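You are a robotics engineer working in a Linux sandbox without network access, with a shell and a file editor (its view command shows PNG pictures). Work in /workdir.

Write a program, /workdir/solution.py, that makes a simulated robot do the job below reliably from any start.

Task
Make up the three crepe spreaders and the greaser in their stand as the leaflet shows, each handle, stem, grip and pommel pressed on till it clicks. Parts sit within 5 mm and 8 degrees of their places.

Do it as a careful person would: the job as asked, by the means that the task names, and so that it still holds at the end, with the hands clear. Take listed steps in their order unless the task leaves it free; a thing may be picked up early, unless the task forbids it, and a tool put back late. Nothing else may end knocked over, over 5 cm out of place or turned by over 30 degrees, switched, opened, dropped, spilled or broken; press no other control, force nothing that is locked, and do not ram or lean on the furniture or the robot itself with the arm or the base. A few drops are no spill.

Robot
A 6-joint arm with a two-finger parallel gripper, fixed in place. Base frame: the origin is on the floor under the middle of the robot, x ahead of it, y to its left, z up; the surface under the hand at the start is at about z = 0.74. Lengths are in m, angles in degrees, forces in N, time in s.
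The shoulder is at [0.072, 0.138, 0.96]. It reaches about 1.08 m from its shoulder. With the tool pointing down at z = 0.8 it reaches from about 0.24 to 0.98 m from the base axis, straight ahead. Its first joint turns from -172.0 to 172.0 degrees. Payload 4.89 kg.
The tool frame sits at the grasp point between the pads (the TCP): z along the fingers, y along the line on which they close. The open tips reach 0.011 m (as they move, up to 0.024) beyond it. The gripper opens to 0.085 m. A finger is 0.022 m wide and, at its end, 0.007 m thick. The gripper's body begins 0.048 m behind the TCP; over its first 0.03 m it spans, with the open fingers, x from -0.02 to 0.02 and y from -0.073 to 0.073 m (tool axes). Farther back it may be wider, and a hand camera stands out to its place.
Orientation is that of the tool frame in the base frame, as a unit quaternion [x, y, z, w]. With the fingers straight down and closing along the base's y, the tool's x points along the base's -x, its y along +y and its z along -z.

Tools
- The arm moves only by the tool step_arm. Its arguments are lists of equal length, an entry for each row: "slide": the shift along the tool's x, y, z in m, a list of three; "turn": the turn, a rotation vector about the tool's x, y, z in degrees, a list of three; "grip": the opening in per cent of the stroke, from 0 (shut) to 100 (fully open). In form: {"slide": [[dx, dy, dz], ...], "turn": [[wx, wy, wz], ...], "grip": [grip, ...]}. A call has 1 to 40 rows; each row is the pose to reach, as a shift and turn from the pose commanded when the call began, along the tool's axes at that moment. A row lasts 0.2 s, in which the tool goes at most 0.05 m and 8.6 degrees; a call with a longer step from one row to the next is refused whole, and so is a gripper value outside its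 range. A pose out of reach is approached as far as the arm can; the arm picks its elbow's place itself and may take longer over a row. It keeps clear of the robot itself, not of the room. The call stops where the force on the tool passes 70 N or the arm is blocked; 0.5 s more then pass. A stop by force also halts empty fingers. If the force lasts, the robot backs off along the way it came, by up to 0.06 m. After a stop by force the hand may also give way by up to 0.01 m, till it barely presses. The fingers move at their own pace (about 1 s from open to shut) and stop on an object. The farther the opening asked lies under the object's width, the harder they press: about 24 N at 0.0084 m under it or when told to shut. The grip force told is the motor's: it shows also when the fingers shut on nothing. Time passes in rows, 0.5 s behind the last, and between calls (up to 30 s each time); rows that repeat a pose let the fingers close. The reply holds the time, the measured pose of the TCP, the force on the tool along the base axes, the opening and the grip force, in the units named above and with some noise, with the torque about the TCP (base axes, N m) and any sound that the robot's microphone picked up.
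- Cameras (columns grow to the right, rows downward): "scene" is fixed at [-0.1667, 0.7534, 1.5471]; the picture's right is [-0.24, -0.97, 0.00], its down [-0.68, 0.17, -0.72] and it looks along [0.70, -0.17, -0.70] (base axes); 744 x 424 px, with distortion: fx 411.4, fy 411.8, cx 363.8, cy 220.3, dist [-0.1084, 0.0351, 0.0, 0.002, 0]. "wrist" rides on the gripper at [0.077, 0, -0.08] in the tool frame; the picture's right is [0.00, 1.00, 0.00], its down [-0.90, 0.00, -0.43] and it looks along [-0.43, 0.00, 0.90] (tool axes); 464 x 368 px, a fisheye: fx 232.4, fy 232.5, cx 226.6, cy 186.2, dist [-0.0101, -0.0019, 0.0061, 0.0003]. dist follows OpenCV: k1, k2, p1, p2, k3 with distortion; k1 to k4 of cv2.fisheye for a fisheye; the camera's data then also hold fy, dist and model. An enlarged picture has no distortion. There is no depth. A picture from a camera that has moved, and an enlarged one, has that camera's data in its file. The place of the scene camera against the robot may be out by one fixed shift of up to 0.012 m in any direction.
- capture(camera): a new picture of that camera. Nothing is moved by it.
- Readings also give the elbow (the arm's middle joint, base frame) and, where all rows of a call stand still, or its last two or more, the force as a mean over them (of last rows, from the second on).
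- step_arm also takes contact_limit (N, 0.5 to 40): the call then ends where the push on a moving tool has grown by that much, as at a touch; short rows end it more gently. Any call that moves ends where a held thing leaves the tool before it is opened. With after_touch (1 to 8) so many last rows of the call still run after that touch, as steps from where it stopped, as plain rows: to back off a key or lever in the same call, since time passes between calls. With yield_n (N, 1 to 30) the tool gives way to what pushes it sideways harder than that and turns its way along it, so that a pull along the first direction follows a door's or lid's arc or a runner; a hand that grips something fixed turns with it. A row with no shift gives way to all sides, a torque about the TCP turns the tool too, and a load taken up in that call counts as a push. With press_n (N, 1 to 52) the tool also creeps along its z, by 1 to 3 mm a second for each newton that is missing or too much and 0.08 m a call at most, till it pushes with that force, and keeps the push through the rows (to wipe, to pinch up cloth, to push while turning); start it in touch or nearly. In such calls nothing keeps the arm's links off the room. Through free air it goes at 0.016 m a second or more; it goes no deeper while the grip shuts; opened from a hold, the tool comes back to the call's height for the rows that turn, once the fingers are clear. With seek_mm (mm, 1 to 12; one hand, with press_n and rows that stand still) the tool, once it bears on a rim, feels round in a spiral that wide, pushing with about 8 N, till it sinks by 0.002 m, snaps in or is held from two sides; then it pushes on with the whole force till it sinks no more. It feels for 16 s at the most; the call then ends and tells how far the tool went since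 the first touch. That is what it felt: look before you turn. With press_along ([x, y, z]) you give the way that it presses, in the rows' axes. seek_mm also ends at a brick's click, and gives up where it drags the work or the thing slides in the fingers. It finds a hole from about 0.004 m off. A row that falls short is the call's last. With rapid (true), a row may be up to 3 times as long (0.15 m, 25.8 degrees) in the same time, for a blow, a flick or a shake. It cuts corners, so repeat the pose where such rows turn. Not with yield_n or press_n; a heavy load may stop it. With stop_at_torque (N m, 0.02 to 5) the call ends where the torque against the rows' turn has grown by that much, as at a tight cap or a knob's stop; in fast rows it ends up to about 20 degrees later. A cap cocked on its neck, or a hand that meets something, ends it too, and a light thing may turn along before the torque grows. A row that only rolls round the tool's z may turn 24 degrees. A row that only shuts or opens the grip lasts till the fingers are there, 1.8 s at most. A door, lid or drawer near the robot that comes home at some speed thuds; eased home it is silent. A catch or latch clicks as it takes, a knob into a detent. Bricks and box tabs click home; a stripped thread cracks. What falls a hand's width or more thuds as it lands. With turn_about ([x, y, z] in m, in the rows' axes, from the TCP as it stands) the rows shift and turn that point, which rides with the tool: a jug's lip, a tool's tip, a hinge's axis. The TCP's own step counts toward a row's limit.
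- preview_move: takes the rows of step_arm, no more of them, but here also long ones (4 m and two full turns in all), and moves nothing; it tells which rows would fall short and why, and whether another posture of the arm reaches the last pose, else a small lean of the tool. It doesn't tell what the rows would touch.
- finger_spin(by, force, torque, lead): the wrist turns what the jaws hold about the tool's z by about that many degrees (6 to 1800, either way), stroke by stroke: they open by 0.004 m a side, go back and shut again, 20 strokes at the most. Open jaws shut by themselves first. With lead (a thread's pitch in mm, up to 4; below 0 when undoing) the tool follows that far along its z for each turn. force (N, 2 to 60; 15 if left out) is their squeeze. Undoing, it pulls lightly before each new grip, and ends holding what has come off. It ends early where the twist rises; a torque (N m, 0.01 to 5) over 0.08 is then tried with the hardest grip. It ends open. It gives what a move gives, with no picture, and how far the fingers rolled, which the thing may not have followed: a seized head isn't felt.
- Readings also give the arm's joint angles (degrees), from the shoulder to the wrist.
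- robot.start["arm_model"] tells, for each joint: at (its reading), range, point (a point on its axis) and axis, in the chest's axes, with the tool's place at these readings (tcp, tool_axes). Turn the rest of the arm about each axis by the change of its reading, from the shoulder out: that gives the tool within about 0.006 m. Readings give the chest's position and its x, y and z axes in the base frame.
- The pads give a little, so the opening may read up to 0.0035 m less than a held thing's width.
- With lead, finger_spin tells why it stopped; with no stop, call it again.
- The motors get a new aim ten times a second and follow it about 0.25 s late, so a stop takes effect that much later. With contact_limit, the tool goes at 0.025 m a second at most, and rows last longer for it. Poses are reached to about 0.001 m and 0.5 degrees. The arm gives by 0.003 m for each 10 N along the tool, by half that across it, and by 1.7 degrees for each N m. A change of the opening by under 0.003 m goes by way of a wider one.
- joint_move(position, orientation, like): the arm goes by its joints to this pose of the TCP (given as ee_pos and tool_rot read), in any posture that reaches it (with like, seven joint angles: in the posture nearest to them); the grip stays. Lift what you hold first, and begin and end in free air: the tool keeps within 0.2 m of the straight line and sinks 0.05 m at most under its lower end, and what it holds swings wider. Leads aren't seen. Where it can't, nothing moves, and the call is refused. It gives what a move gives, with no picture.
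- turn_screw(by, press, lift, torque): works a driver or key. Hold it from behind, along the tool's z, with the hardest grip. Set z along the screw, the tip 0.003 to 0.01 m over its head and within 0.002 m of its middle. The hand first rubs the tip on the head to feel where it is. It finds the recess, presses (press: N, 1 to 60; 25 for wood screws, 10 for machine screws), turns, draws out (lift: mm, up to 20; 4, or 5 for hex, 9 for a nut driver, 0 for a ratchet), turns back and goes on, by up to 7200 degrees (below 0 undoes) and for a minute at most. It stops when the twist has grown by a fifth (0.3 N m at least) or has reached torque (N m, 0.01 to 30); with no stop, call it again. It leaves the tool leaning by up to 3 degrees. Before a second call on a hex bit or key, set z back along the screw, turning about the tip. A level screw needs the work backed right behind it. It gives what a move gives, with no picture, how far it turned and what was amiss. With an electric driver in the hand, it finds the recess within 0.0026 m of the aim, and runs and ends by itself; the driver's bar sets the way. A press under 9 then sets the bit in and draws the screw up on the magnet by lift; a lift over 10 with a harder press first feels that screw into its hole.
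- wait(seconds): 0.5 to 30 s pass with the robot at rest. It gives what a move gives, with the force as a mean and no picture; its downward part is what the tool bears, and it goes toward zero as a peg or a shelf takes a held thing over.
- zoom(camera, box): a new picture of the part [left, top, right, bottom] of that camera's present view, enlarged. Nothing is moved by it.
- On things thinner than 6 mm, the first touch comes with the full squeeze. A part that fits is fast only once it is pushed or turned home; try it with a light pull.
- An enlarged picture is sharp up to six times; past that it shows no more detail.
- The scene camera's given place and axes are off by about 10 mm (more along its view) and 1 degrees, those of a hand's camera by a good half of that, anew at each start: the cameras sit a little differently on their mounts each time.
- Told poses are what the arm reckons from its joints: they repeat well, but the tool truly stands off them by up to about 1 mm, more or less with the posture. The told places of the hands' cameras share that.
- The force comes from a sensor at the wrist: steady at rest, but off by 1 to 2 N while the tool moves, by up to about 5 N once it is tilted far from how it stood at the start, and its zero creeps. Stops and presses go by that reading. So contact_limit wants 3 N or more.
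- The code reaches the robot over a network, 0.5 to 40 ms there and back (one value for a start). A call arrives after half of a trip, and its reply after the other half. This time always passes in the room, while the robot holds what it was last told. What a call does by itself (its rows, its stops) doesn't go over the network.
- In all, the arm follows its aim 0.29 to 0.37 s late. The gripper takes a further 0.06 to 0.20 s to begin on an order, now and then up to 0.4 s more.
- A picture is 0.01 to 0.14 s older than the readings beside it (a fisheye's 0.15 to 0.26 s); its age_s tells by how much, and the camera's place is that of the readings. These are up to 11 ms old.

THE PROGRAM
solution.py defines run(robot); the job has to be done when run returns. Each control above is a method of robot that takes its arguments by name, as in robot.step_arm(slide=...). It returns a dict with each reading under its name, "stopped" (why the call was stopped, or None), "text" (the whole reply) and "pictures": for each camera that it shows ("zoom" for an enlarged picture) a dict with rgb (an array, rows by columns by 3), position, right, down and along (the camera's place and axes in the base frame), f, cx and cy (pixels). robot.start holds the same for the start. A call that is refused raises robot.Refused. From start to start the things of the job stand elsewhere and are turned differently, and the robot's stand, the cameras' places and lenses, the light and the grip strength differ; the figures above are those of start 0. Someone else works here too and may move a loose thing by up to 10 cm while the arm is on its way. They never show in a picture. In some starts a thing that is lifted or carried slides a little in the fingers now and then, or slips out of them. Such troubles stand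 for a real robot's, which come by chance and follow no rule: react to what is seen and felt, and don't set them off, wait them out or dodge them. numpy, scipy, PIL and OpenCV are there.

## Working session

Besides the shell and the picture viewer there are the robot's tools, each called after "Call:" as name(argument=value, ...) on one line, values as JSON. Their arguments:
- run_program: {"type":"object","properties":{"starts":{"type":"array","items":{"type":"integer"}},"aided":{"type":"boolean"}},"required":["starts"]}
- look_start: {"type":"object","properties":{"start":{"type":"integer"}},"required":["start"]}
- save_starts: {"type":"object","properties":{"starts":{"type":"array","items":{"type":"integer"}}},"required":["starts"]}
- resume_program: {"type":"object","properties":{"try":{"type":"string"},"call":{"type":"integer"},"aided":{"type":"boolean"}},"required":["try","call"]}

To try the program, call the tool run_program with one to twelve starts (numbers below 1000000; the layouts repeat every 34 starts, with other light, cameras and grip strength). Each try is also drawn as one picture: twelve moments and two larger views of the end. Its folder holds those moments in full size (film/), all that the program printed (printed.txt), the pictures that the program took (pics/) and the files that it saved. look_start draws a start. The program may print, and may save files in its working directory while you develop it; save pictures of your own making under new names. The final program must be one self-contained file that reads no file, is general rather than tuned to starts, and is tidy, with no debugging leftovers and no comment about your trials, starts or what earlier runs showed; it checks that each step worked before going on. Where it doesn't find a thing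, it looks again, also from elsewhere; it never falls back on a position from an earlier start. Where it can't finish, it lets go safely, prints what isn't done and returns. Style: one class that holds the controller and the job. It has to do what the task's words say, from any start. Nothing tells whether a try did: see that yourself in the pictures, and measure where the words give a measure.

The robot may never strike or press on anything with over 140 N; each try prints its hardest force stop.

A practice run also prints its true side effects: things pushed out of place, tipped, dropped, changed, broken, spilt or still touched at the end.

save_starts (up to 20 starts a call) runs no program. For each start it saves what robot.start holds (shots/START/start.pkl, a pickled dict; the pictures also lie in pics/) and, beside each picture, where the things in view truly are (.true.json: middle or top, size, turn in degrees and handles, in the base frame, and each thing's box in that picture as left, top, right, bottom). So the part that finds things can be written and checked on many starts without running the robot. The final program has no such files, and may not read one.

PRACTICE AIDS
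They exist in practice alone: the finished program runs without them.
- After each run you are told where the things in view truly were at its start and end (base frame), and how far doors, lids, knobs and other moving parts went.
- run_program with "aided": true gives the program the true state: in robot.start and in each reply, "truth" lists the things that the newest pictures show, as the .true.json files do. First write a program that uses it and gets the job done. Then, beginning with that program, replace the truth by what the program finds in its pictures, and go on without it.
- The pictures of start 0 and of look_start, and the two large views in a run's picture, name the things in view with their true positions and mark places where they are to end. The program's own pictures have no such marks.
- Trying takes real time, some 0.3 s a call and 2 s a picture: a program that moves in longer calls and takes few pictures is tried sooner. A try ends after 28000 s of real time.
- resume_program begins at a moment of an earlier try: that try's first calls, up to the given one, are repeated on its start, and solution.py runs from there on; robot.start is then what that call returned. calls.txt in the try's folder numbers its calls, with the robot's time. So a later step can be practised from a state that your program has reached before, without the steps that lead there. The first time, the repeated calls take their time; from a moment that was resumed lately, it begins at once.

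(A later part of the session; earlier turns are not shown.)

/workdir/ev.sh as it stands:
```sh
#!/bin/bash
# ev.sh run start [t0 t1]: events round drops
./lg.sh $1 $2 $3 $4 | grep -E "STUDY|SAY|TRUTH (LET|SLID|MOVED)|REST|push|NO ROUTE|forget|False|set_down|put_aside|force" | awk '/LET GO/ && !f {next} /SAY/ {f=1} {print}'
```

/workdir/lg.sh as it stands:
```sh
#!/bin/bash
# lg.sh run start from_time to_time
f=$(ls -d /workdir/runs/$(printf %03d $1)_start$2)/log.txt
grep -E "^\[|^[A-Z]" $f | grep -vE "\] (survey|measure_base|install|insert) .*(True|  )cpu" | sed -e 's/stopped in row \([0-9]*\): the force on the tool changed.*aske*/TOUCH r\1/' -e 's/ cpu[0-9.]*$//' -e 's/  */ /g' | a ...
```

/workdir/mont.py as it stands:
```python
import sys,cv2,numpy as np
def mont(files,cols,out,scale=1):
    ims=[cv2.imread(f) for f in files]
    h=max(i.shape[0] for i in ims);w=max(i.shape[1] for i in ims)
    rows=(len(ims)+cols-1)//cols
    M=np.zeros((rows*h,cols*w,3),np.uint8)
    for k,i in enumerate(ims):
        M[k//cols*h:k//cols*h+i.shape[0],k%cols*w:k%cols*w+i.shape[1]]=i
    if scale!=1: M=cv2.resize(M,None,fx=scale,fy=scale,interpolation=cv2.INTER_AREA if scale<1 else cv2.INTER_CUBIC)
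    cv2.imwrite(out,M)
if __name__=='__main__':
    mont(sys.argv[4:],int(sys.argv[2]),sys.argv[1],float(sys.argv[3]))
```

Call:
run_program(starts=[45,48,50,51,52,53,68,69], aided=true)

```text
start 45: the program ran to its end; ended at 1067 s after 380 calls; force stops 0; side effects: none; picture: runs/018_start45/film.png
truly, at the start (base frame, m): spreader stand middle [0.543, 0.437, 0.756], turned 40.0 degrees; short spreader bar middle [0.282, 0.53, 0.76], turned -52.0 degrees; medium spreader bar middle [0.257, 0.616, 0.76], turned -26.0 degrees; long spreader bar middle [0.294, 0.782, 0.76], turned -33.0 degrees; felt puck middle [0.79, 0.047, 0.754], turned -40.0 degrees; short spreader handle middle [0.827, 0.189, 0.81], turned -46.0 degrees; red grip middle [0.56, 0.227, 0.757], turned -45.0 degrees; medium spreader handle middle [0.747, 0.272, 0.822], turned -46.0 degrees; green grip middle [0.902, 0.411, 0.757], turned 157.0 degrees; long spreader handle middle [0.787, 0.231, 0.835], turned -46.0 degrees; blue grip middle [0.699, 0.161, 0.757], turned -159.0 degrees; greaser stem middle [0.87, 0.144, 0.797], turned -46.0 degrees; black pommel middle [0.615, 0.13, 0.756], turned 159.0 degrees
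truly, at the end (base frame, m): spreader stand middle [0.543, 0.437, 0.756], turned 40.0 degrees; short spreader bar middle [0.453, 0.37, 0.774], turned -140.0 degrees; medium spreader bar middle [0.505, 0.414, 0.774], turned -140.0 degrees; long spreader bar middle [0.556, 0.456, 0.774], turned 40.0 degrees; felt puck middle [0.79, 0.047, 0.754], turned -40.0 degrees; short spreader handle middle [0.454, 0.37, 0.842], turned -11.0 degrees; red grip middle [0.56, 0.227, 0.757], turned -45.0 degrees; medium spreader handle middle [0.505, 0.414, 0.854], turned -28.0 degrees; green grip middle [0.902, 0.411, 0.757], turned 157.0 degrees; long spreader handle middle [0.556, 0.456, 0.867], turned -19.0 degrees; blue grip middle [0.613, 0.518, 0.772], turned -78.0 degrees; greaser stem middle [0.87, 0.144, 0.797], turned -46.0 degrees; black pommel middle [0.615, 0.13, 0.756], turned 159.0 degrees; spreader leaflet middle [0.594, 0.836, 0.873], turned -45.0 degrees
The long bar slipped out of the fingers.
The blue grip slipped out of the fingers.
DEV patience
real 1380 cpu 255 views 151

start 48: the program ran to its end; ended at 943 s after 465 calls; force stops 0; side effects: none; picture: runs/018_start48/film.png
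truly, at the start (base frame, m): spreader stand middle [0.551, 0.495, 0.756], turned -45.0 degrees; short spreader bar middle [0.381, 0.755, 0.76], turned -81.0 degrees; medium spreader bar middle [0.403, 0.671, 0.76], turned -46.0 degrees; long spreader bar middle [0.227, 0.769, 0.76], turned -145.0 degrees; felt puck middle [0.379, 0.384, 0.754], turned 171.0 degrees; short spreader handle middle [0.828, 0.288, 0.81], turned -34.0 degrees; red grip middle [0.674, 0.206, 0.757], turned 152.0 degrees; medium spreader handle middle [0.732, 0.353, 0.822], turned -34.0 degrees; green grip middle [0.667, 0.287, 0.757], turned -85.0 degrees; long spreader handle middle [0.78, 0.32, 0.835], turned -34.0 degrees; blue grip middle [0.74, 0.545, 0.757], turned 70.0 degrees; greaser stem middle [0.879, 0.253, 0.797], turned -34.0 degrees; black pommel middle [0.701, 0.158, 0.756], turned -171.0 degrees
truly, at the end (base frame, m): spreader stand middle [0.551, 0.495, 0.756], turned -45.0 degrees; short spreader bar middle [0.476, 0.579, 0.774], turned -45.0 degrees; medium spreader bar middle [0.523, 0.531, 0.774], turned -45.0 degrees; long spreader bar middle [0.57, 0.484, 0.774], turned 135.0 degrees; felt puck middle [0.626, 0.429, 0.775], turned 113.0 degrees; short spreader handle middle [0.476, 0.579, 0.842], turned 13.0 degrees; red grip middle [0.476, 0.579, 0.895], turned 175.0 degrees; medium spreader handle middle [0.523, 0.531, 0.854], turned 83.0 degrees; green grip middle [0.523, 0.531, 0.92], turned -107.0 degrees; long spreader handle middle [0.57, 0.484, 0.867], turned 42.0 degrees; blue grip middle [0.57, 0.484, 0.945], turned 69.0 degrees; greaser stem middle [0.626, 0.429, 0.81], turned -42.0 degrees; black pommel middle [0.626, 0.429, 0.848], turned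 -169.0 degrees
The long handle slipped out of the fingers.
The medium handle slipped out of the fingers.
The short handle slipped out of the fingers.
The green grip slipped out of the fingers.
The felt puck slipped out of the fingers.
The greaser stem slipped out of the fingers.
The spreaders and the greaser are made up.
real 1214 cpu 67 views 155

start 50: the program ran to its end; ended at 1291 s after 564 calls; force stops 0; side effects: none; picture: runs/018_start50/film.png
truly, at the start (base frame, m): spreader stand middle [0.609, 0.284, 0.756], turned 134.0 degrees; short spreader bar middle [0.376, 0.708, 0.76], turned -98.0 degrees; medium spreader bar middle [0.375, 0.403, 0.76], turned -41.0 degrees; long spreader bar middle [0.563, 0.595, 0.76], turned -137.0 degrees; felt puck middle [0.779, 0.103, 0.754], turned -103.0 degrees; short spreader handle middle [0.895, 0.229, 0.81], turned -45.0 degrees; red grip middle [0.682, 0.45, 0.757], turned -158.0 degrees; medium spreader handle middle [0.813, 0.311, 0.822], turned -45.0 degrees; green grip middle [0.909, 0.102, 0.757], turned -30.0 degrees; long spreader handle middle [0.854, 0.27, 0.835], turned -45.0 degrees; blue grip middle [0.921, 0.3, 0.757], turned -111.0 degrees; greaser stem middle [0.939, 0.185, 0.797], turned -45.0 degrees; black pommel middle [0.955, 0.067, 0.756], turned -91.0 degrees
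truly, at the end (base frame, m): spreader stand middle [0.609, 0.284, 0.756], turned 134.0 degrees; short spreader bar middle [0.682, 0.199, 0.774], turned -46.0 degrees; medium spreader bar middle [0.635, 0.247, 0.774], turned -46.0 degrees; long spreader bar middle [0.589, 0.296, 0.774], turned -46.0 degrees; felt puck middle [0.537, 0.35, 0.775], turned -99.0 degrees; short spreader handle middle [0.682, 0.199, 0.842], turned -38.0 degrees; red grip middle [0.682, 0.199, 0.895], turned 91.0 degrees; medium spreader handle middle [0.635, 0.247, 0.854], turned -92.0 degrees; green grip middle [0.635, 0.247, 0.92], turned 37.0 degrees; long spreader handle middle [0.59, 0.296, 0.867], turned 149.0 degrees; blue grip middle [0.591, 0.296, 0.945], turned -117.0 degrees; greaser stem middle [0.537, 0.35, 0.81], turned -39.0 degrees; black pommel middle [0.537, 0.35, 0.848], turned -178.0 degrees
The short bar slipped out of the fingers.
The long handle slipped out of the fingers.
The medium handle slipped out of the fingers.
The short handle slipped out of the fingers.
The blue grip slipped out of the fingers.
The red grip slipped out of the fingers.
The felt puck slipped out of the fingers.
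The felt puck slipped out of the fingers.
The black pommel slipped out of the fingers.
The spreaders and the greaser are made up.
real 1534 cpu 120 views 198

start 51: the program ran to its end; ended at 1088 s after 480 calls; force stops 0; side effects: none; picture: runs/018_start51/film.png
truly, at the start (base frame, m): spreader stand middle [0.777, -0.333, 0.756], turned -135.0 degrees; short spreader bar middle [0.904, -0.107, 0.76], turned -137.0 degrees; medium spreader bar middle [0.853, -0.139, 0.76], turned -142.0 degrees; long spreader bar middle [0.98, -0.081, 0.76], turned 21.0 degrees; felt puck middle [0.399, -0.447, 0.754], turned -53.0 degrees; short spreader handle middle [0.541, -0.55, 0.81], turned -135.0 degrees; red grip middle [0.601, -0.762, 0.757], turned 155.0 degrees; medium spreader handle middle [0.624, -0.469, 0.822], turned -135.0 degrees; green grip middle [0.48, -0.669, 0.757], turned 114.0 degrees; long spreader handle middle [0.583, -0.509, 0.835], turned -135.0 degrees; blue grip middle [0.325, -0.586, 0.757], turned 35.0 degrees; greaser stem middle [0.497, -0.593, 0.797], turned -135.0 degrees; black pommel middle [0.459, -0.201, 0.756], turned 173.0 degrees
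truly, at the end (base frame, m): spreader stand middle [0.777, -0.333, 0.756], turned -135.0 degrees; short spreader bar middle [0.86, -0.257, 0.774], turned -135.0 degrees; medium spreader bar middle [0.813, -0.306, 0.774], turned -135.0 degrees; long spreader bar middle [0.766, -0.352, 0.774], turned 45.0 degrees; felt puck middle [0.712, -0.406, 0.775], turned 54.0 degrees; short spreader handle middle [0.86, -0.257, 0.842], turned -82.0 degrees; red grip middle [0.86, -0.257, 0.895], turned -137.0 degrees; medium spreader handle middle [0.813, -0.306, 0.854], turned 142.0 degrees; green grip middle [0.813, -0.306, 0.92], turned -134.0 degrees; long spreader handle middle [0.766, -0.353, 0.867], turned -53.0 degrees; blue grip middle [0.766, -0.353, 0.945], turned 73.0 degrees; greaser stem middle [0.712, -0.406, 0.81], turned 8.0 degrees; black pommel middle [0.712, -0.406, 0.848], turned 128.0 degrees
The long handle slipped out of the fingers.
The medium handle slipped out of the fingers.
The green grip slipped out of the fingers.
The felt puck slipped out of the fingers.
The greaser stem slipped out of the fingers.
The spreaders and the greaser are made up.
real 1359 cpu 112 views 161

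start 52: the program ran to its end; ended at 926 s after 364 calls; force stops 0; side effects: none; picture: runs/018_start52/film.png
truly, at the start (base frame, m): spreader stand middle [0.606, 0.487, 0.756], turned -51.0 degrees; short spreader bar middle [0.351, 0.584, 0.76], turned -49.0 degrees; medium spreader bar middle [0.432, 0.59, 0.76], turned -45.0 degrees; long spreader bar middle [0.355, 0.813, 0.76], turned -143.0 degrees; felt puck middle [0.373, 0.431, 0.754], turned 84.0 degrees; short spreader handle middle [0.906, 0.292, 0.81], turned -42.0 degrees; red grip middle [0.582, 0.222, 0.757], turned 85.0 degrees; medium spreader handle middle [0.819, 0.368, 0.822], turned -42.0 degrees; green grip middle [0.815, 0.205, 0.757], turned -164.0 degrees; long spreader handle middle [0.863, 0.33, 0.835], turned -42.0 degrees; blue grip middle [0.575, 0.111, 0.757], turned 61.0 degrees; greaser stem middle [0.953, 0.25, 0.797], turned -42.0 degrees; black pommel middle [0.524, 0.249, 0.756], turned 133.0 degrees
truly, at the end (base frame, m): spreader stand middle [0.606, 0.487, 0.756], turned -51.0 degrees; short spreader bar middle [0.54, 0.578, 0.774], turned -51.0 degrees; medium spreader bar middle [0.582, 0.526, 0.774], turned -51.0 degrees; long spreader bar middle [0.624, 0.474, 0.774], turned 129.0 degrees; felt puck middle [0.373, 0.431, 0.754], turned 84.0 degrees; short spreader handle middle [1.256, 0.282, 0.746], turned -178.0 degrees; red grip middle [0.582, 0.222, 0.757], turned 85.0 degrees; medium spreader handle middle [0.583, 0.526, 0.854], turned -58.0 degrees; green grip middle [0.815, 0.205, 0.757], turned -164.0 degrees; long spreader handle middle [0.624, 0.474, 0.867], turned -11.0 degrees; blue grip middle [0.575, 0.111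, 0.757], turned 61.0 degrees; greaser stem middle [0.953, 0.25, 0.797], turned -42.0 degrees; black pommel middle [0.524, 0.249, 0.756], turned 133.0 degrees; drilled block middle [0.887, 0.309, 0.758], turned -42.0 degrees
The long bar slipped out of the fingers.
The short handle slipped out of the fingers.
DEV patience
real 1054 cpu 77 views 146

start 53: the program ran to its end; ended at 904 s after 348 calls; force stops 0; side effects: none; picture: runs/018_start53/film.png
truly, at the start (base frame, m): spreader stand middle [0.456, 0.426, 0.756], turned 133.0 degrees; short spreader bar middle [0.386, 0.711, 0.76], turned 125.0 degrees; medium spreader bar middle [0.453, 0.697, 0.76], turned 133.0 degrees; long spreader bar middle [0.21, 0.838, 0.76], turned -9.0 degrees; felt puck middle [0.623, 0.184, 0.754], turned 45.0 degrees; short spreader handle middle [0.763, 0.435, 0.81], turned -45.0 degrees; red grip middle [0.591, 0.582, 0.757], turned 14.0 degrees; medium spreader handle middle [0.681, 0.516, 0.822], turned -45.0 degrees; green grip middle [0.598, 0.284, 0.757], turned 124.0 degrees; long spreader handle middle [0.722, 0.475, 0.835], turned -45.0 degrees; blue grip middle [0.758, 0.323, 0.757], turned -43.0 degrees; greaser stem middle [0.808, 0.391, 0.797], turned -45.0 degrees; black pommel middle [0.875, 0.609, 0.756], turned -124.0 degrees
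truly, at the end (base frame, m): spreader stand middle [0.456, 0.426, 0.756], turned 133.0 degrees; short spreader bar middle [0.529, 0.34, 0.774], turned 133.0 degrees; medium spreader bar middle [0.483, 0.39, 0.774], turned 133.0 degrees; long spreader bar middle [0.437, 0.438, 0.774], turned -47.0 degrees; felt puck middle [0.623, 0.184, 0.754], turned 45.0 degrees; short spreader handle middle [0.763, 0.435, 0.81], turned -45.0 degrees; red grip middle [0.591, 0.582, 0.757], turned 14.0 degrees; medium spreader handle middle [0.508, 0.036, 0.746], turned 95.0 degrees; green grip middle [0.598, 0.284, 0.757], turned 124.0 degrees; long spreader handle middle [0.437, 0.438, 0.867], turned 136.0 degrees; blue grip middle [0.758, 0.323, 0.757], turned -43.0 degrees; greaser stem middle [0.808, 0.391, 0.797], turned -45.0 degrees; black pommel middle [0.875, 0.609, 0.756], turned -124.0 degrees; drilled block middle [0.745, 0.453, 0.758], turned -45.0 degrees
The long bar slipped out of the fingers.
The short bar slipped out of the fingers.
The long handle slipped out of the fingers.
The medium handle slipped out of the fingers.
Traceback (most recent call last):
  File "solution.py", line 1918, in _examine2
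    r = _examine(self, view, thing, *a, **k); print(f'          v{view.n} {thing.name} share {r.share:.2f}/{r.count} fill {r.fill:.2f} shown {r.shown:.2f} hole {r.hole:.2f} good {r.good} up {r.T[2,:3]}', file=_D.file); return r
  File "solution.py", line 1085, in examine
    result.fill, result.shown = agreement(view, thing, result.T, unclear, floor)
                                ~~~~~~~~~^^^^^^^^^^^^^^^^^^^^^^^^^^^^^^^^^^^^^^^
  File "solution.py", line 635, in agreement
    whole = max(cv2.contourArea(cv2.convexHull(project(view, cloud).astype(np.float32))) for cloud in clouds)
ValueError: max() iterable argument is empty

real 1038 cpu 95 views 133

start 68: the program ran to its end; ended at 1269 s after 680 calls; force stops 0; side effects: none; picture: runs/018_start68/film.png
truly, at the start (base frame, m): spreader stand middle [0.544, 0.544, 0.756], turned 69.0 degrees; short spreader bar middle [0.304, 0.715, 0.76], turned -71.0 degrees; medium spreader bar middle [0.392, 0.707, 0.76], turned 131.0 degrees; long spreader bar middle [0.305, 0.879, 0.76], turned -137.0 degrees; felt puck middle [0.953, 0.511, 0.754], turned 173.0 degrees; short spreader handle middle [0.86, 0.406, 0.81], turned -45.0 degrees; red grip middle [0.947, 0.303, 0.757], turned 115.0 degrees; medium spreader handle middle [0.778, 0.488, 0.822], turned -45.0 degrees; green grip middle [0.659, 0.216, 0.757], turned -118.0 degrees; long spreader handle middle [0.819, 0.447, 0.835], turned -45.0 degrees; blue grip middle [0.783, 0.288, 0.757], turned 156.0 degrees; greaser stem middle [0.904, 0.362, 0.797], turned -45.0 degrees; black pommel middle [0.705, 0.3, 0.756], turned 51.0 degrees
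truly, at the end (base frame, m): spreader stand middle [0.544, 0.544, 0.756], turned 69.0 degrees; short spreader bar middle [0.498, 0.442, 0.774], turned -111.0 degrees; medium spreader bar middle [0.521, 0.504, 0.774], turned 69.0 degrees; long spreader bar middle [0.545, 0.566, 0.774], turned 69.0 degrees; felt puck middle [0.573, 0.639, 0.775], turned -176.0 degrees; short spreader handle middle [0.498, 0.442, 0.842], turned -5.0 degrees; red grip middle [0.498, 0.442, 0.895], turned -110.0 degrees; medium spreader handle middle [0.521, 0.504, 0.854], turned -37.0 degrees; green grip middle [0.521, 0.504, 0.92], turned -83.0 degrees; long spreader handle middle [0.548, 0.565, 0.867], turned -29.0 degrees; blue grip middle [0.551, 0.564, 0.945], turned -156.0 degrees; greaser stem middle [0.573, 0.639, 0.81], turned -140.0 degrees; black pommel middle [0.573, 0.639, 0.848], turned -68.0 degrees; drilled block middle [0.841, 0.424, 0.758], turned -45.0 degrees; spreader leaflet middle [0.645, 0.976, 0.873], turned -45.0 degrees
The green grip slipped out of the fingers.
The red grip slipped out of the fingers.
The felt puck slipped out of the fingers.
The greaser stem slipped out of the fingers.
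The black pommel slipped out of the fingers.
Stopped: not found: long handle.
Not in place: long handle.
real 1707 cpu 149 views 208

start 69: the program ran to its end; ended at 1159 s after 563 calls; force stops 17, the hardest at 96 N; side effects: rz grip short is still touched; picture: runs/018_start69/film.png
truly, at the start (base frame, m): spreader stand middle [0.623, 0.514, 0.756], turned -43.0 degrees; short spreader bar middle [0.413, 0.678, 0.76], turned 143.0 degrees; medium spreader bar middle [0.47, 0.63, 0.76], turned -50.0 degrees; long spreader bar middle [0.403, 0.526, 0.76], turned -134.0 degrees; felt puck middle [0.504, 0.342, 0.754], turned -118.0 degrees; short spreader handle middle [0.916, 0.278, 0.81], turned -45.0 degrees; red grip middle [0.533, 0.259, 0.757], turned 161.0 degrees; medium spreader handle middle [0.834, 0.361, 0.822], turned -45.0 degrees; green grip middle [0.62, 0.303, 0.757], turned -155.0 degrees; long spreader handle middle [0.875, 0.319, 0.835], turned -45.0 degrees; blue grip middle [0.83, 0.614, 0.757], turned 140.0 degrees; greaser stem middle [0.959, 0.234, 0.797], turned -45.0 degrees; black pommel middle [0.766, 0.23, 0.756], turned -126.0 degrees
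truly, at the end (base frame, m): spreader stand middle [0.455, 0.43, 0.756], turned -132.0 degrees; short spreader bar middle [0.483, 0.567, 0.792], turned 64.0 degrees; medium spreader bar middle [0.489, 0.46, 0.774], turned -132.0 degrees; long spreader bar middle [0.392, 0.641, 0.76], turned -56.0 degrees; felt puck middle [0.479, 0.252, 0.754], turned -19.0 degrees; short spreader handle middle [0.481, 0.524, 0.778], turned 77.0 degrees; red grip middle [0.55, 0.596, 0.931], turned -96.0 degrees; medium spreader handle middle [0.245, 0.599, 0.749], turned 134.0 degrees; green grip middle [0.201, 0.55, 0.751], turned 134.0 degrees; long spreader handle middle [0.392, 0.647, 0.86], turned -40.0 degrees; blue grip middle [0.23, 0.741, 0.751], turned 65.0 degrees; greaser stem middle [0.959, 0.234, 0.797], turned -45.0 degrees; black pommel middle [0.766, 0.23, 0.756], turned -126.0 degrees; spreader leaflet middle [0.594, 0.914, 0.873], turned -55.0 degrees
The medium handle slipped out of the fingers.
The blue grip slipped out of the fingers.
The green grip slipped out of the fingers.
The red grip slipped out of the fingers.
DEV patience
real 1784 cpu 66 views 174
```

```bash
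cd /workdir && ./lg.sh 18 69 | grep -n "force on\|passed\|70" | head -3; ./ev.sh 18 69 | head -60
```

```text
27:[62s c26] v14 fit long bar 0.70/220 [475.4 635.7 740.1] y40.3 l0.2 d[2.88 2.4 0.03] a1.3 err[ 72.44 109.62 0.09]
28:[62s c26] v14 fit medium bar 0.95/220 [470.9 631.9 740.1] y40.3 l0.2 d[-0.19 0.03 0.05] a1.7 err[0.95 1.83 0.12]
30:[62s c26] v14 fit long bar 0.70/220 [475.4 635.7 740.1] y40.3 l0.2 d[2.88 2.4 0.03] a1.3 err[ 72.44 109.62 0.09]
[236s c141] TRUTH SLID medium handle [ 69.45 24.18 125.67]
[236s c141] forget medium handle 
[236s c141] SAY The medium handle slipped out of the fingers.
[245s c142] TRUTH LET GO medium handle [431. 385. 747.] [ 13. 13. 149.]
[276s c154] STUDY v59 medium handle [431.21 387.25 746.57] up [ 1. -0. -0.] on None err [ 0.21 2.25 -0.43]
[337s c178] TRUTH LET GO medium handle [595. 549. 854.] [ 13. 13. 149.]
[383s c204] TRUTH LET GO short handle [546. 595. 842.] [ 13. 13. 124.]
[403s c213] TRUTH SLID blue grip [ 98.8 -3.1 173.57]
[403s c213] forget blue grip 
[403s c213] SAY The blue grip slipped out of the fingers.
[406s c214] TRUTH LET GO blue grip [819. 609. 757.] [23. 23. 34.]
[417s c219] STUDY v79 blue grip [819.31 610.5 756.82] up [0. 0. 1.] on None err [ 0.31 1.5 -0.18]
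[459s c237] TRUTH LET GO blue grip [643. 503. 945.] [23. 23. 34.]
[476s c246] TRUTH SLID green grip [ 1.25 -2.11 53.3 ]
[476s c246] forget green grip 
[476s c246] SAY The green grip slipped out of the fingers.
[484s c247] TRUTH LET GO green grip [547. 404. 757.] [23. 23. 34.]
[516s c259] STUDY v90 green grip [547.49 406.33 756.82] up [0. 0. 1.] on None err [ 0.49 2.33 -0.18]
[559s c278] TRUTH LET GO green grip [595. 549. 920.] [23. 23. 34.]
[579s c287] TRUTH SLID red grip [-24.32 -11.48 182.78]
[579s c287] forget red grip 
[579s c287] SAY The red grip slipped out of the fingers.
[587s c288] TRUTH LET GO red grip [586. 584. 789.] [23. 23. 34.]
[606s c296] STUDY v104 red grip [586.19 585.56 788.82] up [ 0. -0. -1.] on None err [ 0.19 1.56 -0.18]
[606s c296] choose_move red grip cost 26.5 w0.023 pick [572.6 595. 798.4] y145.1 l120.0 put [364.4 585. 768.1] y-117.5 l150.0 REST None [-1. 0. 0.]
[606s c296] shove red grip False
[621s c297] TRUTH MOVED short handle [545. 595. 842.] [549. 595. 843.]
[632s c308] TRUTH MOVED short handle [551. 596. 842.] [553. 600. 842.]
[634s c310] gauge_hold False hold [-14.17 3.43 11.85] axis [49.57 0.86 28.73]
[643s c311] TRUTH MOVED stand [624. 516. 756.] [502. 481. 756.]
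[643s c311] TRUTH MOVED short bar [547. 598. 775.] [388. 516. 805.]
[643s c311] TRUTH MOVED medium bar [595. 550. 774.] [465. 508. 774.]
[643s c311] TRUTH MOVED long bar [644. 505. 774.] [524. 477. 774.]
[643s c311] TRUTH MOVED felt puck [504. 342. 754.] [491. 331. 754.]
[643s c311] TRUTH MOVED short handle [551. 601. 844.] [408. 562. 853.]
[643s c311] TRUTH SLID red grip [-12.87 -0.16 5.03]
[643s c311] TRUTH MOVED medium handle [595. 550. 854.] [464. 508. 855.]
[643s c311] TRUTH MOVED green grip [595. 550. 920.] [463. 509. 920.]
[643s c311] TRUTH MOVED long handle [644. 505. 867.] [522. 477. 867.]
[643s c311] TRUTH MOVED blue grip [644. 505. 945.] [521. 478. 945.]
[645s c312] TRUTH MOVED stand [502. 481. 756.] [467. 489. 756.]
[645s c312] TRUTH MOVED short bar [388. 516. 805.] [354. 529. 818.]
[645s c312] TRUTH MOVED medium bar [465. 508. 774.] [430. 515. 774.]
[645s c312] TRUTH MOVED long bar [524. 477. 774.] [490. 485. 774.]
[645s c312] TRUTH MOVED felt puck [491. 331. 754.] [484. 326. 754.]
[645s c312] TRUTH MOVED short handle [408. 562. 853.] [375. 593. 836.]
[645s c312] TRUTH MOVED medium handle [464. 508. 855.] [430. 515. 854.]
[645s c312] TRUTH MOVED green grip [463. 509. 920.] [430. 515. 920.]
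[645s c312] TRUTH MOVED long handle [522. 477. 867.] [490. 485. 867.]
[645s c312] TRUTH MOVED blue grip [521. 478. 945.] [490. 485. 945.]
[648s c314] TRUTH MOVED short handle [373. 595. 837.] [374. 594. 841.]
[648s c315] gauge_hold False hold [-14.17 3.43 11.85] axis [49.57 0.86 28.73]
[650s c316] TRUTH MOVED short handle [374. 594. 841.] [379. 600. 827.]
[650s c316] TRUTH SLID red grip [ 5.82 -0.13 -11.56]
[651s c317] [370.8 590.5 798.1] y-116.3 l150.5 F [2.0, -0.8, 4.9] w 0.0223 stopped in row 4: the force on the tool passed its limit at 79 N (the 
[654s c319] TRUTH MOVED short handle [382. 602. 827.] [378. 597. 841.]
[654s c319] set_down False
[654s c319] set_down False
[654s c319] set_down False
[654s c319] set_down False
```

```bash
cd /workdir && ./lg.sh 18 69 600 645 | grep -v MOVED; d=runs/018_start69/v; python mont.py tmp/m.png 3 1 $d/104.jpg $d/106.jpg $d/107.jpg $d/108.jpg $d/109.jpg $d/110.jpg
```

```text
[606s c296] STUDY v104 red grip [586.19 585.56 788.82] up [ 0. -0. -1.] on None err [ 0.19 1.56 -0.18]
[606s c296] survey 
[606s c296] survey 
[606s c296] choose_move red grip cost 26.5 w0.023 pick [572.6 595. 798.4] y145.1 l120.0 put [364.4 585. 768.1] y-117.5 l150.0 REST None [-1. 0. 0.]
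[606s c296] shove red grip False
[621s c301] v111 fit red grip 0.93/123 [588.8 583.3 805.9] y-34.9 l179.9 d[ 2.62 -2.25 0.29] a0.1 err[ 2.82 -0.69 0.11]
[626s c303] [575.3 592.8 800.7] y145.2 l120.1 F [-1.6, 1.0, 0.7] w 0.0389 TOUCH r11 
[634s c309] pick red grip True
[634s c310] v112 fit red grip 0.22/149 [589.3 586.3 849.9] y-35.4 l179.4 d[-2.05 1.39 0.31] a0.5 err[2.2 3.35 0.11]
[634s c310] v112 fit red grip 0.25/150 [589.8 585.9 850. ] y-35.4 l178.2 d[-1.87 1.21 0.46] a1.8 err[2.38 3.18 0.26]
[634s c310] v112 fit red grip 0.00/169 [591.8 584.5 839.8] y-35.4 l179.9 d[ 0.59 -0.49 -1.74] a0.1 err[ 4.83 1.48 -9.94]
[634s c310] v112 fit red grip 0.00/133 [591.5 584.9 858.1] y-35.4 l180.0 d[ 0.26 -0.11 0.55] a0.1 err[4.5 1.85 8.35]
[634s c310] v112 fit red grip 0.27/149 [596.3 581.1 850.9] y-35.7 l168.0 d[ 2.22 -1.92 1.76] a12.0 err[6.47 0.05 1.56]
[634s c310] v112 fit red grip 0.00/173 [590.9 585.2 837.4] y-35.4 l179.9 d[-0.34 0.29 3.87] a0.1 err[ 3.9 2.26 -12.33]
[634s c310] v112 fit red grip 0.00/98 [591.3 585. 865.5] y-35.4 l179.9 d[0. 0. 0.] a0.0 err[ 4.25 1.97 15.8 ]
[634s c310] gauge_hold False hold [-14.17 3.43 11.85] axis [49.57 0.86 28.73]
[643s c311] TRUTH SLID red grip [-12.87 -0.16 5.03]
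```

View /workdir/tmp/m.png

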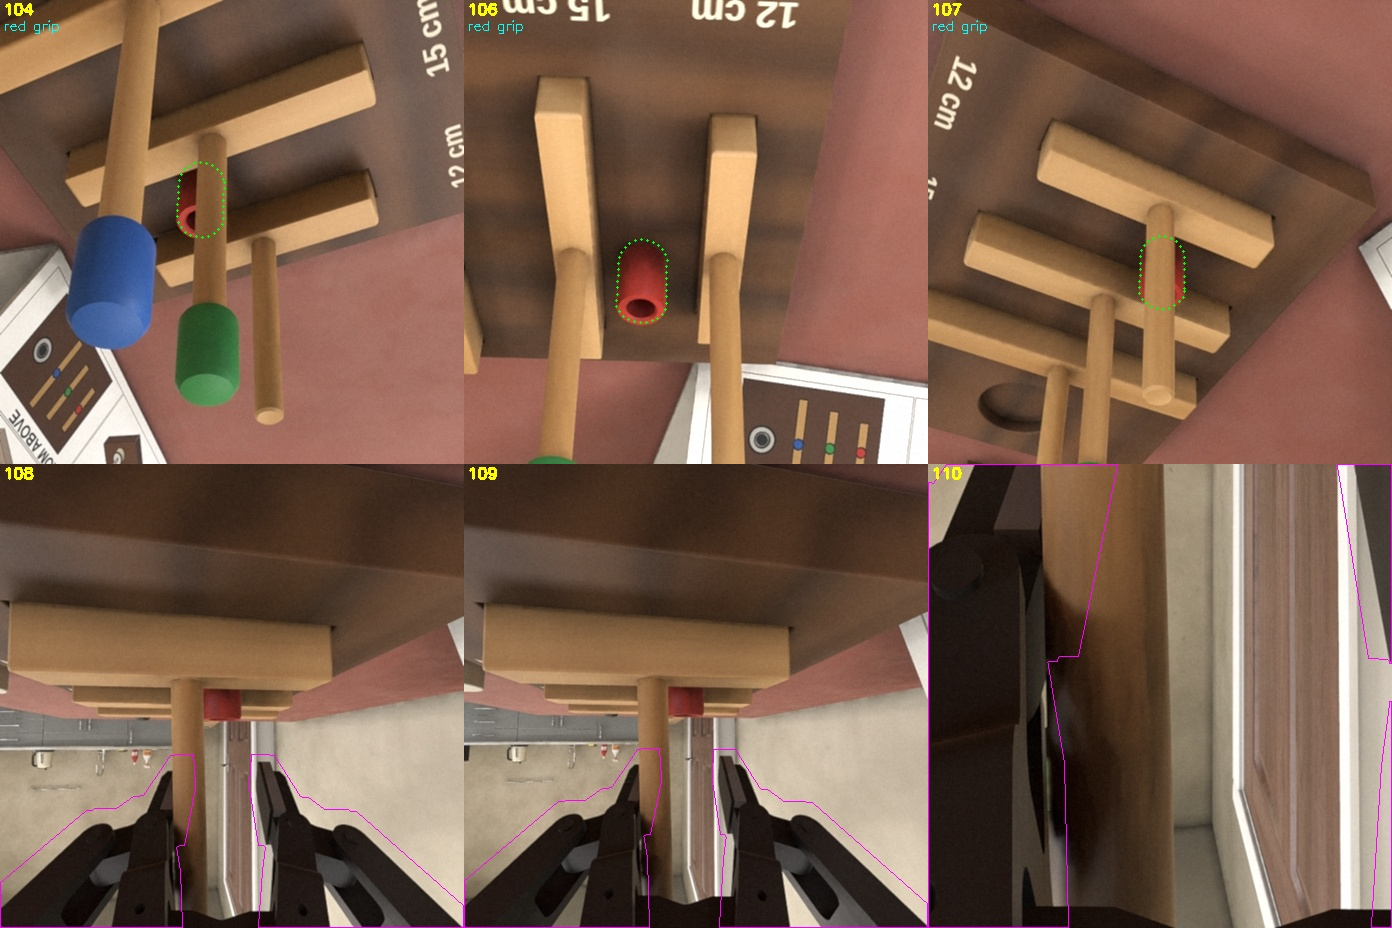

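```bash
cd /workdir && ./lg.sh 18 68 | grep -E "long (handle|bar)|blue grip|review|SAY|STUDY" | grep -v "fit long bar 0.[0-6]" | cut -c1-140 | head -70
```

```text
[59s c23] v12 fit long bar 0.96/171 [305.7 880.4 740.8] y131.9 l0.0 d[-2.17 0.34 -0.03] a0.1 err[0.68 1.36 0.82]
[74s c40] v26 fit blue grip 1.00/107 [782.4 291. 740.9] y-0.0 l0.0 d[-0.04 -0.17 0.02] a0.0 err[-0.55 3.04 0.61]
[79s c46] v31 fit long handle 0.98/149 [818.6 449.5 749.2] y-45.7 l0.4 d[ 0.46 -0.23 -0. ] a0.3 err[0.04 1.98 1.15]
[79s c46] choose_move long bar cost 0.7 w0.018 pick [305.7 880.4 786.7] y-48.1 l180.0 put [545.4 568.2 800.8] y158.3 l180.0 
[90s c50] v33 fit long bar 0.96/220 [303.9 879.8 741.2] y132.2 l0.1 d[-1.83 -0.54 0.34] a0.3 err[-1.15 0.82 1.16]
[97s c54] pick long bar True
[97s c55] v34 fit long bar 0.96/168 [303.7 879.8 792.7] y131.5 l0.0 d[-0.46 -0.48 0.8 ] a0.7 err[-1.36 0.77 2.65]
[106s c58] v35 fit long bar 1.00/145 [553. 533.2 809. ] y-21.8 l0.4 d[ 0.02 -0.35 0.76] a0.4 err[0.93 1.11 2.03]
[106s c59] measure_base long bar True
[117s c65] press long bar True off [0.23 0.55 0.94]
[117s c65] insert long bar True
[120s c67] TRUTH LET GO long bar [546. 567. 774.] [ 18. 180. 40.]
[120s c68] v37 fit long bar 0.98/220 [545.6 568.4 756.5] y158.4 l1.1 d[-0.33 0.35 1.48] a1.1 err[-0.03 1.24 2.52]
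[120s c68] confirm long bar True
[185s c109] choose_move long handle cost 0.6 w0.013 pick [819.4 448.5 921.1] y-158.2 l179.6 put [546.3 568.6 953.1] y-141.5 l180.0 
[189s c112] v51 fit long handle 1.00/206 [818.2 448.7 749.3] y-45.7 l0.3 d[-0.31 -0.28 0.18] a0.3 err[-0.27 1.7 1.33]
[197s c117] pick long handle True
[197s c118] v52 fit long handle 0.99/75 [816.3 448.6 800.1] y-45.7 l0.8 d[-0.44 0.37 0.2 ] a0.5 err[-0.51 1.98 1.14]
[203s c120] v53 fit long handle 1.00/121 [563.9 582.4 843.3] y-29.0 l0.7 d[0.77 0.71 0.37] a0.5 err[-0.02 2.11 1.28]
[203s c121] v54 fit long bar 1.00/126 [544.6 569. 755.2] y158.4 l0.1 d[-1.74 0.41 0.1 ] a0.1 err[-1.39 2. 1.25]
[203s c121] measure_base long handle True
[216s c129] press long handle True off [ 0.23 0.16 -0.95]
[216s c129] insert long handle True
[220s c131] TRUTH LET GO long handle [545. 567. 867.] [ 13. 13. 174.]
[220s c131] confirm long handle True
[290s c174] choose_move blue grip cost 0.1 w0.023 pick [782.5 291. 771.6] y-165.0 l180.0 put [544.6 569. 960. ] y-141.6 l180.0 
[296s c175] TRUTH MOVED blue grip [783. 288. 757.] [795. 238. 757.]
[296s c176] forget blue grip 
[296s c177] v66 fit blue grip 1.00/176 [794.9 239.6 740.7] y0.0 l0.2 d[-1.3 1.11 -0.14] a0.2 err[-0.13 1.6 0.45]
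[296s c178] v67 fit blue grip 1.00/220 [795. 239.7 740.7] y0.0 l0.3 d[0.05 0.11 0.03] a0.1 err[-0.08 1.7 0.48]
[296s c178] pick blue grip False
[296s c178] choose_move blue grip cost 0.1 w0.023 pick [794.9 239.7 771.5] y-172.5 l179.7 put [544.6 569. 960. ] y-141.6 l180.0 
[298s c181] v69 fit blue grip 1.00/220 [795.5 240.3 740.8] y-0.0 l0.3 d[0.52 0.56 0.07] a0.1 err[0.44 2.26 0.55]
[305s c185] pick blue grip True
[305s c186] v70 fit blue grip 0.99/96 [795.9 241.1 790.2] y-0.0 l0.6 d[ 0.4 0.99 -0.51] a0.2 err[ 0.75 1.15 -0.05]
[312s c188] v71 fit blue grip 0.99/95 [559.2 581.1 976.3] y31.0 l0.3 d[0.22 0.15 0.31] a0.1 err[0.1 2.08 0.06]
[312s c189] v72 fit long handle 1.00/177 [544. 568.8 781.5] y158.4 l0.4 d[-0.04 -0.15 0.23] a0.4 err[-0.43 1.84 1.47]
[312s c189] measure_base blue grip True
[323s c195] press blue grip True off [ 0.76 0.12 -1.24]
[323s c195] insert blue grip True
[326s c197] TRUTH LET GO blue grip [546. 567. 945.] [23. 23. 34.]
[326s c197] confirm blue grip True
[348s c211] SAY The green grip slipped out of the fingers.
[386s c224] STUDY v76 green grip [661.56 218.2 757.6 ] up [ 0. -0. 1.] on None err [-0.44 2.2 0.6 ]
[458s c256] SAY The red grip slipped out of the fingers.
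[485s c265] STUDY v90 red grip none
[528s c280] STUDY v96 red grip [825.98 135.2 752.35] up [ 1. 0. -0.] on None err [0.98 1.2 1.35]
[608s c312] SAY The felt puck slipped out of the fingers.
[631s c319] STUDY v110 felt puck [927.06 481.35 754.85] up [ 0. -0. 1.] on None err [0.06 2.35 0.85]
[690s c345] STUDY v117 felt puck [819.74 252.7 754.85] up [0. 0. 1.] on None err [0.74 2.7 0.85]
[756s c380] SAY The greaser stem slipped out of the fingers.
[787s c389] STUDY v130 greaser stem [650.23 618.51 809.85] up [0. 0. 1.] on None err [-0.77 2.51 0.85]
[854s c421] SAY The black pommel slipped out of the fingers.
[878s c428] STUDY v142 black pommel [625.38 717.33 757.44] up [0.88 0. 0.48] on None err [-0.62 2.33 1.44]
[1104s c590] STUDY v176 black pommel [348.51 585.29 758.86] up [ 0.99 -0. -0.16] on None err [-1.49 3.29 0.86]
[1214s c662] v198 fit long bar 0.91/54 [537.5 570. 755.1] y158.2 l0.1 d[ 0.45 -0.27 0.01] a0.7 err[-7.52 4.02 1.12]
[1214s c662] v198 fit long handle 1.00/25 [536.2 569.5 781.3] y158.8 l0.4 d[-0.24 -0.57 0. ] a0.0 err[-8.15 3.49 1.33]
[1214s c662] v198 fit blue grip 0.77/62 [538.4 568.5 929.3] y158.8 l0.1 d[ 0.89 -1.59 0.01] a0.0 err[-6.54 1.49 1.09]
[1223s c664] v199 fit long handle 0.00/66 [536.7 571.4 781.4] y158.3 l0.4 d[0. 0. 0.] a0.0 err[-7.7 5.39 1.36]
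[1223s c664] v199 fit blue grip 0.07/54 [538. 571.7 929.4] y158.3 l0.1 d[0.23 0.28 0.01] a0.0 err[-7.02 4.67 1.12]
[1223s c664] forget long handle 
[1223s c664] review 
[1256s c676] STUDY v201 long handle [545.08 569.57 815.42] up [ 0. 0. -1.] on None err [ 0.08 3.57 -51.58]
[1256s c676] choose_move long handle cost 20.7 w0.013 pick [525.9 576.2 812.5] y161.0 l135.0 put [252.5 670. 767.6] y-106.0 l135.0 REST None
[1268s c677] TRUTH MOVED blue grip [545. 567. 945.] [551. 564. 945.]
[1268s c680] v208 fit long handle 0.54/112 [547.3 566.8 902.4] y71.0 l179.9 d[ 2.24 -2.62 -0.03] a0.1 err[ -0.68 1.95 -51.61]
[1268s c680] v208 fit long handle 0.53/112 [547.6 566.7 902.4] y71.0 l179.9 d[ 2.59 -2.74 -0.03] a0.1 err[ -0.32 1.83 -51.61]
[1268s c680] forget long handle 
[1268s c680] pick long handle False
[1268s c680] STUDY v209 long handle none
```

```bash
cd /workdir && ./lg.sh 18 68 878 1224 | grep -vE "fit (black|felt|greaser)" | cut -c1-150 | tail -62; d=runs/018_start68/v; python mont.py tmp/m.png 3 1 $d/197.jpg $d/198.jpg $d/199.jpg
```

```text
[1160s c614] TRUTH MOVED felt puck [573. 638. 776.] [572. 638. 784.]
[1160s c614] TRUTH MOVED greaser stem [574. 638. 811.] [574. 638. 819.]
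[1160s c615] sticks black pommel False
[1160s c615] press black pommel False off [-0.07 0.15 11.18]
[1161s c616] TRUTH MOVED felt puck [572. 638. 784.] [574. 637. 779.]
[1161s c616] TRUTH MOVED greaser stem [574. 638. 819.] [580. 635. 814.]
[1163s c618] gauge_hold True hold [11.28 1.18 15. ] axis [-48.2 0.18 -30.98]
[1163s c620] v190 fit stand 0.64/59 [540.9 546.8 741. ] y68.3 l0.2 d[-0.99 0.78 -0.06] a0.1 err[-3.02 2.76 0.98]
[1163s c620] v190 fit stand 0.69/58 [540.8 546.9 741. ] y68.3 l0.2 d[-1.09 0.88 -0.07] a0.1 err[-3.13 2.86 0.97]
[1163s c621] v191 fit stand 0.78/59 [540. 547.2 740.9] y68.0 l0.2 d[-1.89 1.21 -0.11] a0.1 err[-3.93 3.19 0.94]
[1163s c621] v191 fit stand 0.79/63 [538.1 548.8 741. ] y67.1 l0.2 d[-3.79 2.75 -0.08] a1.1 err[-5.83 4.73 0.96]
[1163s c621] measure_base black pommel False
[1170s c627] [570.4 639.9 869.5] y157.8 l122.8 F [-0.2, -0.4, 0.5] w 0.0324 TOUCH r7 
[1171s c628] [570.2 640.3 869.3] y157.8 l122.8 F [-0.3, -0.3, 1.0] w 0.0324 TOUCH r5 
[1172s c629] TRUTH MOVED felt puck [574. 638. 779.] [573. 638. 775.]
[1172s c629] TRUTH MOVED greaser stem [580. 636. 814.] [573. 638. 810.]
[1174s c631] sticks black pommel False
[1174s c631] press black pommel False off [-0.01 0.34 29.98]
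[1176s c634] gauge_hold True hold [11.3 1.13 14.98] axis [-48.26 0.3 -30.88]
[1176s c635] measure_base black pommel True
[1184s c641] [573.2 639.1 863.6] y158.7 l122.9 F [0.3, 0.1, 1.3] w 0.0324 TOUCH r10 
[1185s c642] [572.8 639.6 863.5] y158.0 l122.8 F [0.3, 0.1, 2.2] w 0.0324 TOUCH r6 
[1188s c646] sticks black pommel False
[1188s c646] press black pommel False off [-0.91 0.05 23.83]
[1191s c649] gauge_hold True hold [11.36 1.11 14.92] axis [-48.31 0.45 -30.8 ]
[1191s c650] measure_base black pommel True
[1199s c656] [568.5 641.8 863.8] y157.4 l122.5 F [0.7, -0.5, -0.3] w 0.0324 TOUCH r10 
[1202s c657] [568. 641.5 850.8] y157.6 l121.8 F [1.3, -1.3, 1.0] w 0.0324 TOUCH r14 
[1204s c658] [567.2 641.8 848.3] y157.4 l122.2 F [-0.2, -4.5, 18.9] w 0.0324 snap
[1204s c658] press black pommel True off [-0.79 0.36 -0.81]
[1204s c658] insert black pommel True
[1208s c660] TRUTH LET GO black pommel [573. 639. 848.] [34. 34. 33.]
[1208s c660] survey 
[1208s c660] confirm black pommel True
[1208s c660] NO ROUTE [568. 642.1 888.2] y158.0 l123.2 -> [ 650.1 348.2 1103. ] y-61.4 l144.0
[1208s c660] NO ROUTE [568. 642.1 888.2] y158.0 l123.2 -> [ 711.2 397. 1103. ] y-41.4 l144.0
[1208s c660] NO ROUTE [568. 642.1 888.2] y158.0 l123.2 -> [ 576. 323.1 1103. ] y-81.4 l144.0
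[1208s c660] NO ROUTE [568. 642.1 888.2] y158.0 l123.2 -> [ 619.7 404. 1143.7] y-61.4 l156.0
[1208s c660] NO ROUTE [568. 642.1 888.2] y158.0 l123.2 -> [ 663.6 439.1 1143.7] y-41.4 l156.0
[1208s c660] NO ROUTE [568. 642.1 888.2] y158.0 l123.2 -> [ 566.5 386. 1143.7] y-81.4 l156.0
[1214s c662] v198 fit stand 0.75/95 [537. 546.8 740.9] y68.7 l0.2 d[-4.91 0.78 -0.11] a0.5 err[-6.95 2.76 0.93]
[1214s c662] v198 fit long bar 0.91/54 [537.5 570. 755.1] y158.2 l0.1 d[ 0.45 -0.27 0.01] a0.7 err[-7.52 4.02 1.12]
[1214s c662] v198 fit medium bar 0.96/49 [515.1 506.9 754.9] y158.5 l0.1 d[ 0.96 -1.07 0.03] a0.2 err[-5.89 2.88 0.92]
[1214s c662] v198 fit short bar 0.94/47 [491.6 445.1 754.9] y158.4 l0.0 d[ 2.04 -0.19 0.04] a0.7 err[-6.43 3.13 0.85]
[1214s c662] v198 fit long handle 1.00/25 [536.2 569.5 781.3] y158.8 l0.4 d[-0.24 -0.57 0. ] a0.0 err[-8.15 3.49 1.33]
[1214s c662] v198 fit medium handle 0.98/44 [514. 507.8 781. ] y158.7 l0.2 d[ 0.03 -0.22 -0. ] a0.0 err[-6.8 3.53 1.5 ]
[1214s c662] v198 fit short handle 1.00/32 [490.1 446.8 781.1] y159.0 l0.5 d[ 0.9 1.38 -0. ] a0.0 err[-7.46 4.56 1.07]
[1214s c662] v198 fit blue grip 0.77/62 [538.4 568.5 929.3] y158.8 l0.1 d[ 0.89 -1.59 0.01] a0.0 err[-6.54 1.49 1.09]
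[1214s c662] v198 fit green grip 0.75/59 [514.5 507.1 904. ] y158.7 l0.1 d[ 0.19 -0.53 -0.02] a0.0 err[-6.52 3.05 0.73]
[1214s c662] v198 fit red grip 0.76/58 [490.5 446.3 879. ] y159.0 l0.1 d[ 0.57 1.31 -0.05] a0.0 err[-7.51 4.3 0.76]
[1223s c664] v199 fit stand 0.66/53 [537. 548.2 741. ] y68.1 l0.2 d[0. 1.35 0.02] a0.5 err[-6.94 4.1 0.95]
[1223s c664] v199 fit long bar 0.67/72 [537.6 572.5 755.2] y157.9 l0.1 d[0.32 0.79 0.02] a0.3 err[-7.43 6.42 1.15]
[1223s c664] v199 fit medium bar 0.54/61 [514.1 510.4 754.9] y158.3 l0.1 d[0.33 0.84 0.02] a0.1 err[-6.88 6.35 0.91]
[1223s c664] v199 fit short bar 0.61/75 [489.4 448.1 754.8] y158.3 l0.0 d[0.8 0.97 0.02] a0.2 err[-8.63 6.08 0.83]
[1223s c664] v199 fit long handle 0.00/66 [536.7 571.4 781.4] y158.3 l0.4 d[0. 0. 0.] a0.0 err[-7.7 5.39 1.36]
[1223s c664] v199 fit medium handle 0.00/35 [513.6 509.6 781. ] y158.2 l0.2 d[0. 0. 0.] a0.0 err[-7.22 5.3 1.51]
[1223s c664] v199 fit short handle 0.00/28 [488.2 447.3 781.1] y158.5 l0.5 d[0. 0. 0.] a0.0 err[-9.34 4.96 1.06]
[1223s c664] v199 fit blue grip 0.07/54 [538. 571.7 929.4] y158.3 l0.1 d[0.23 0.28 0.01] a0.0 err[-7.02 4.67 1.12]
[1223s c664] v199 fit green grip 0.07/59 [514.3 509.4 904. ] y158.2 l0.1 d[0.39 0.32 0.02] a0.0 err[-6.72 5.43 0.77]
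[1223s c664] v199 fit red grip 0.00/67 [489.9 446.9 879.1] y158.5 l0.1 d[0.94 0.09 0.02] a0.0 err[-8.13 4.86 0.82]
[1223s c664] forget long handle 
[1223s c664] review 
```

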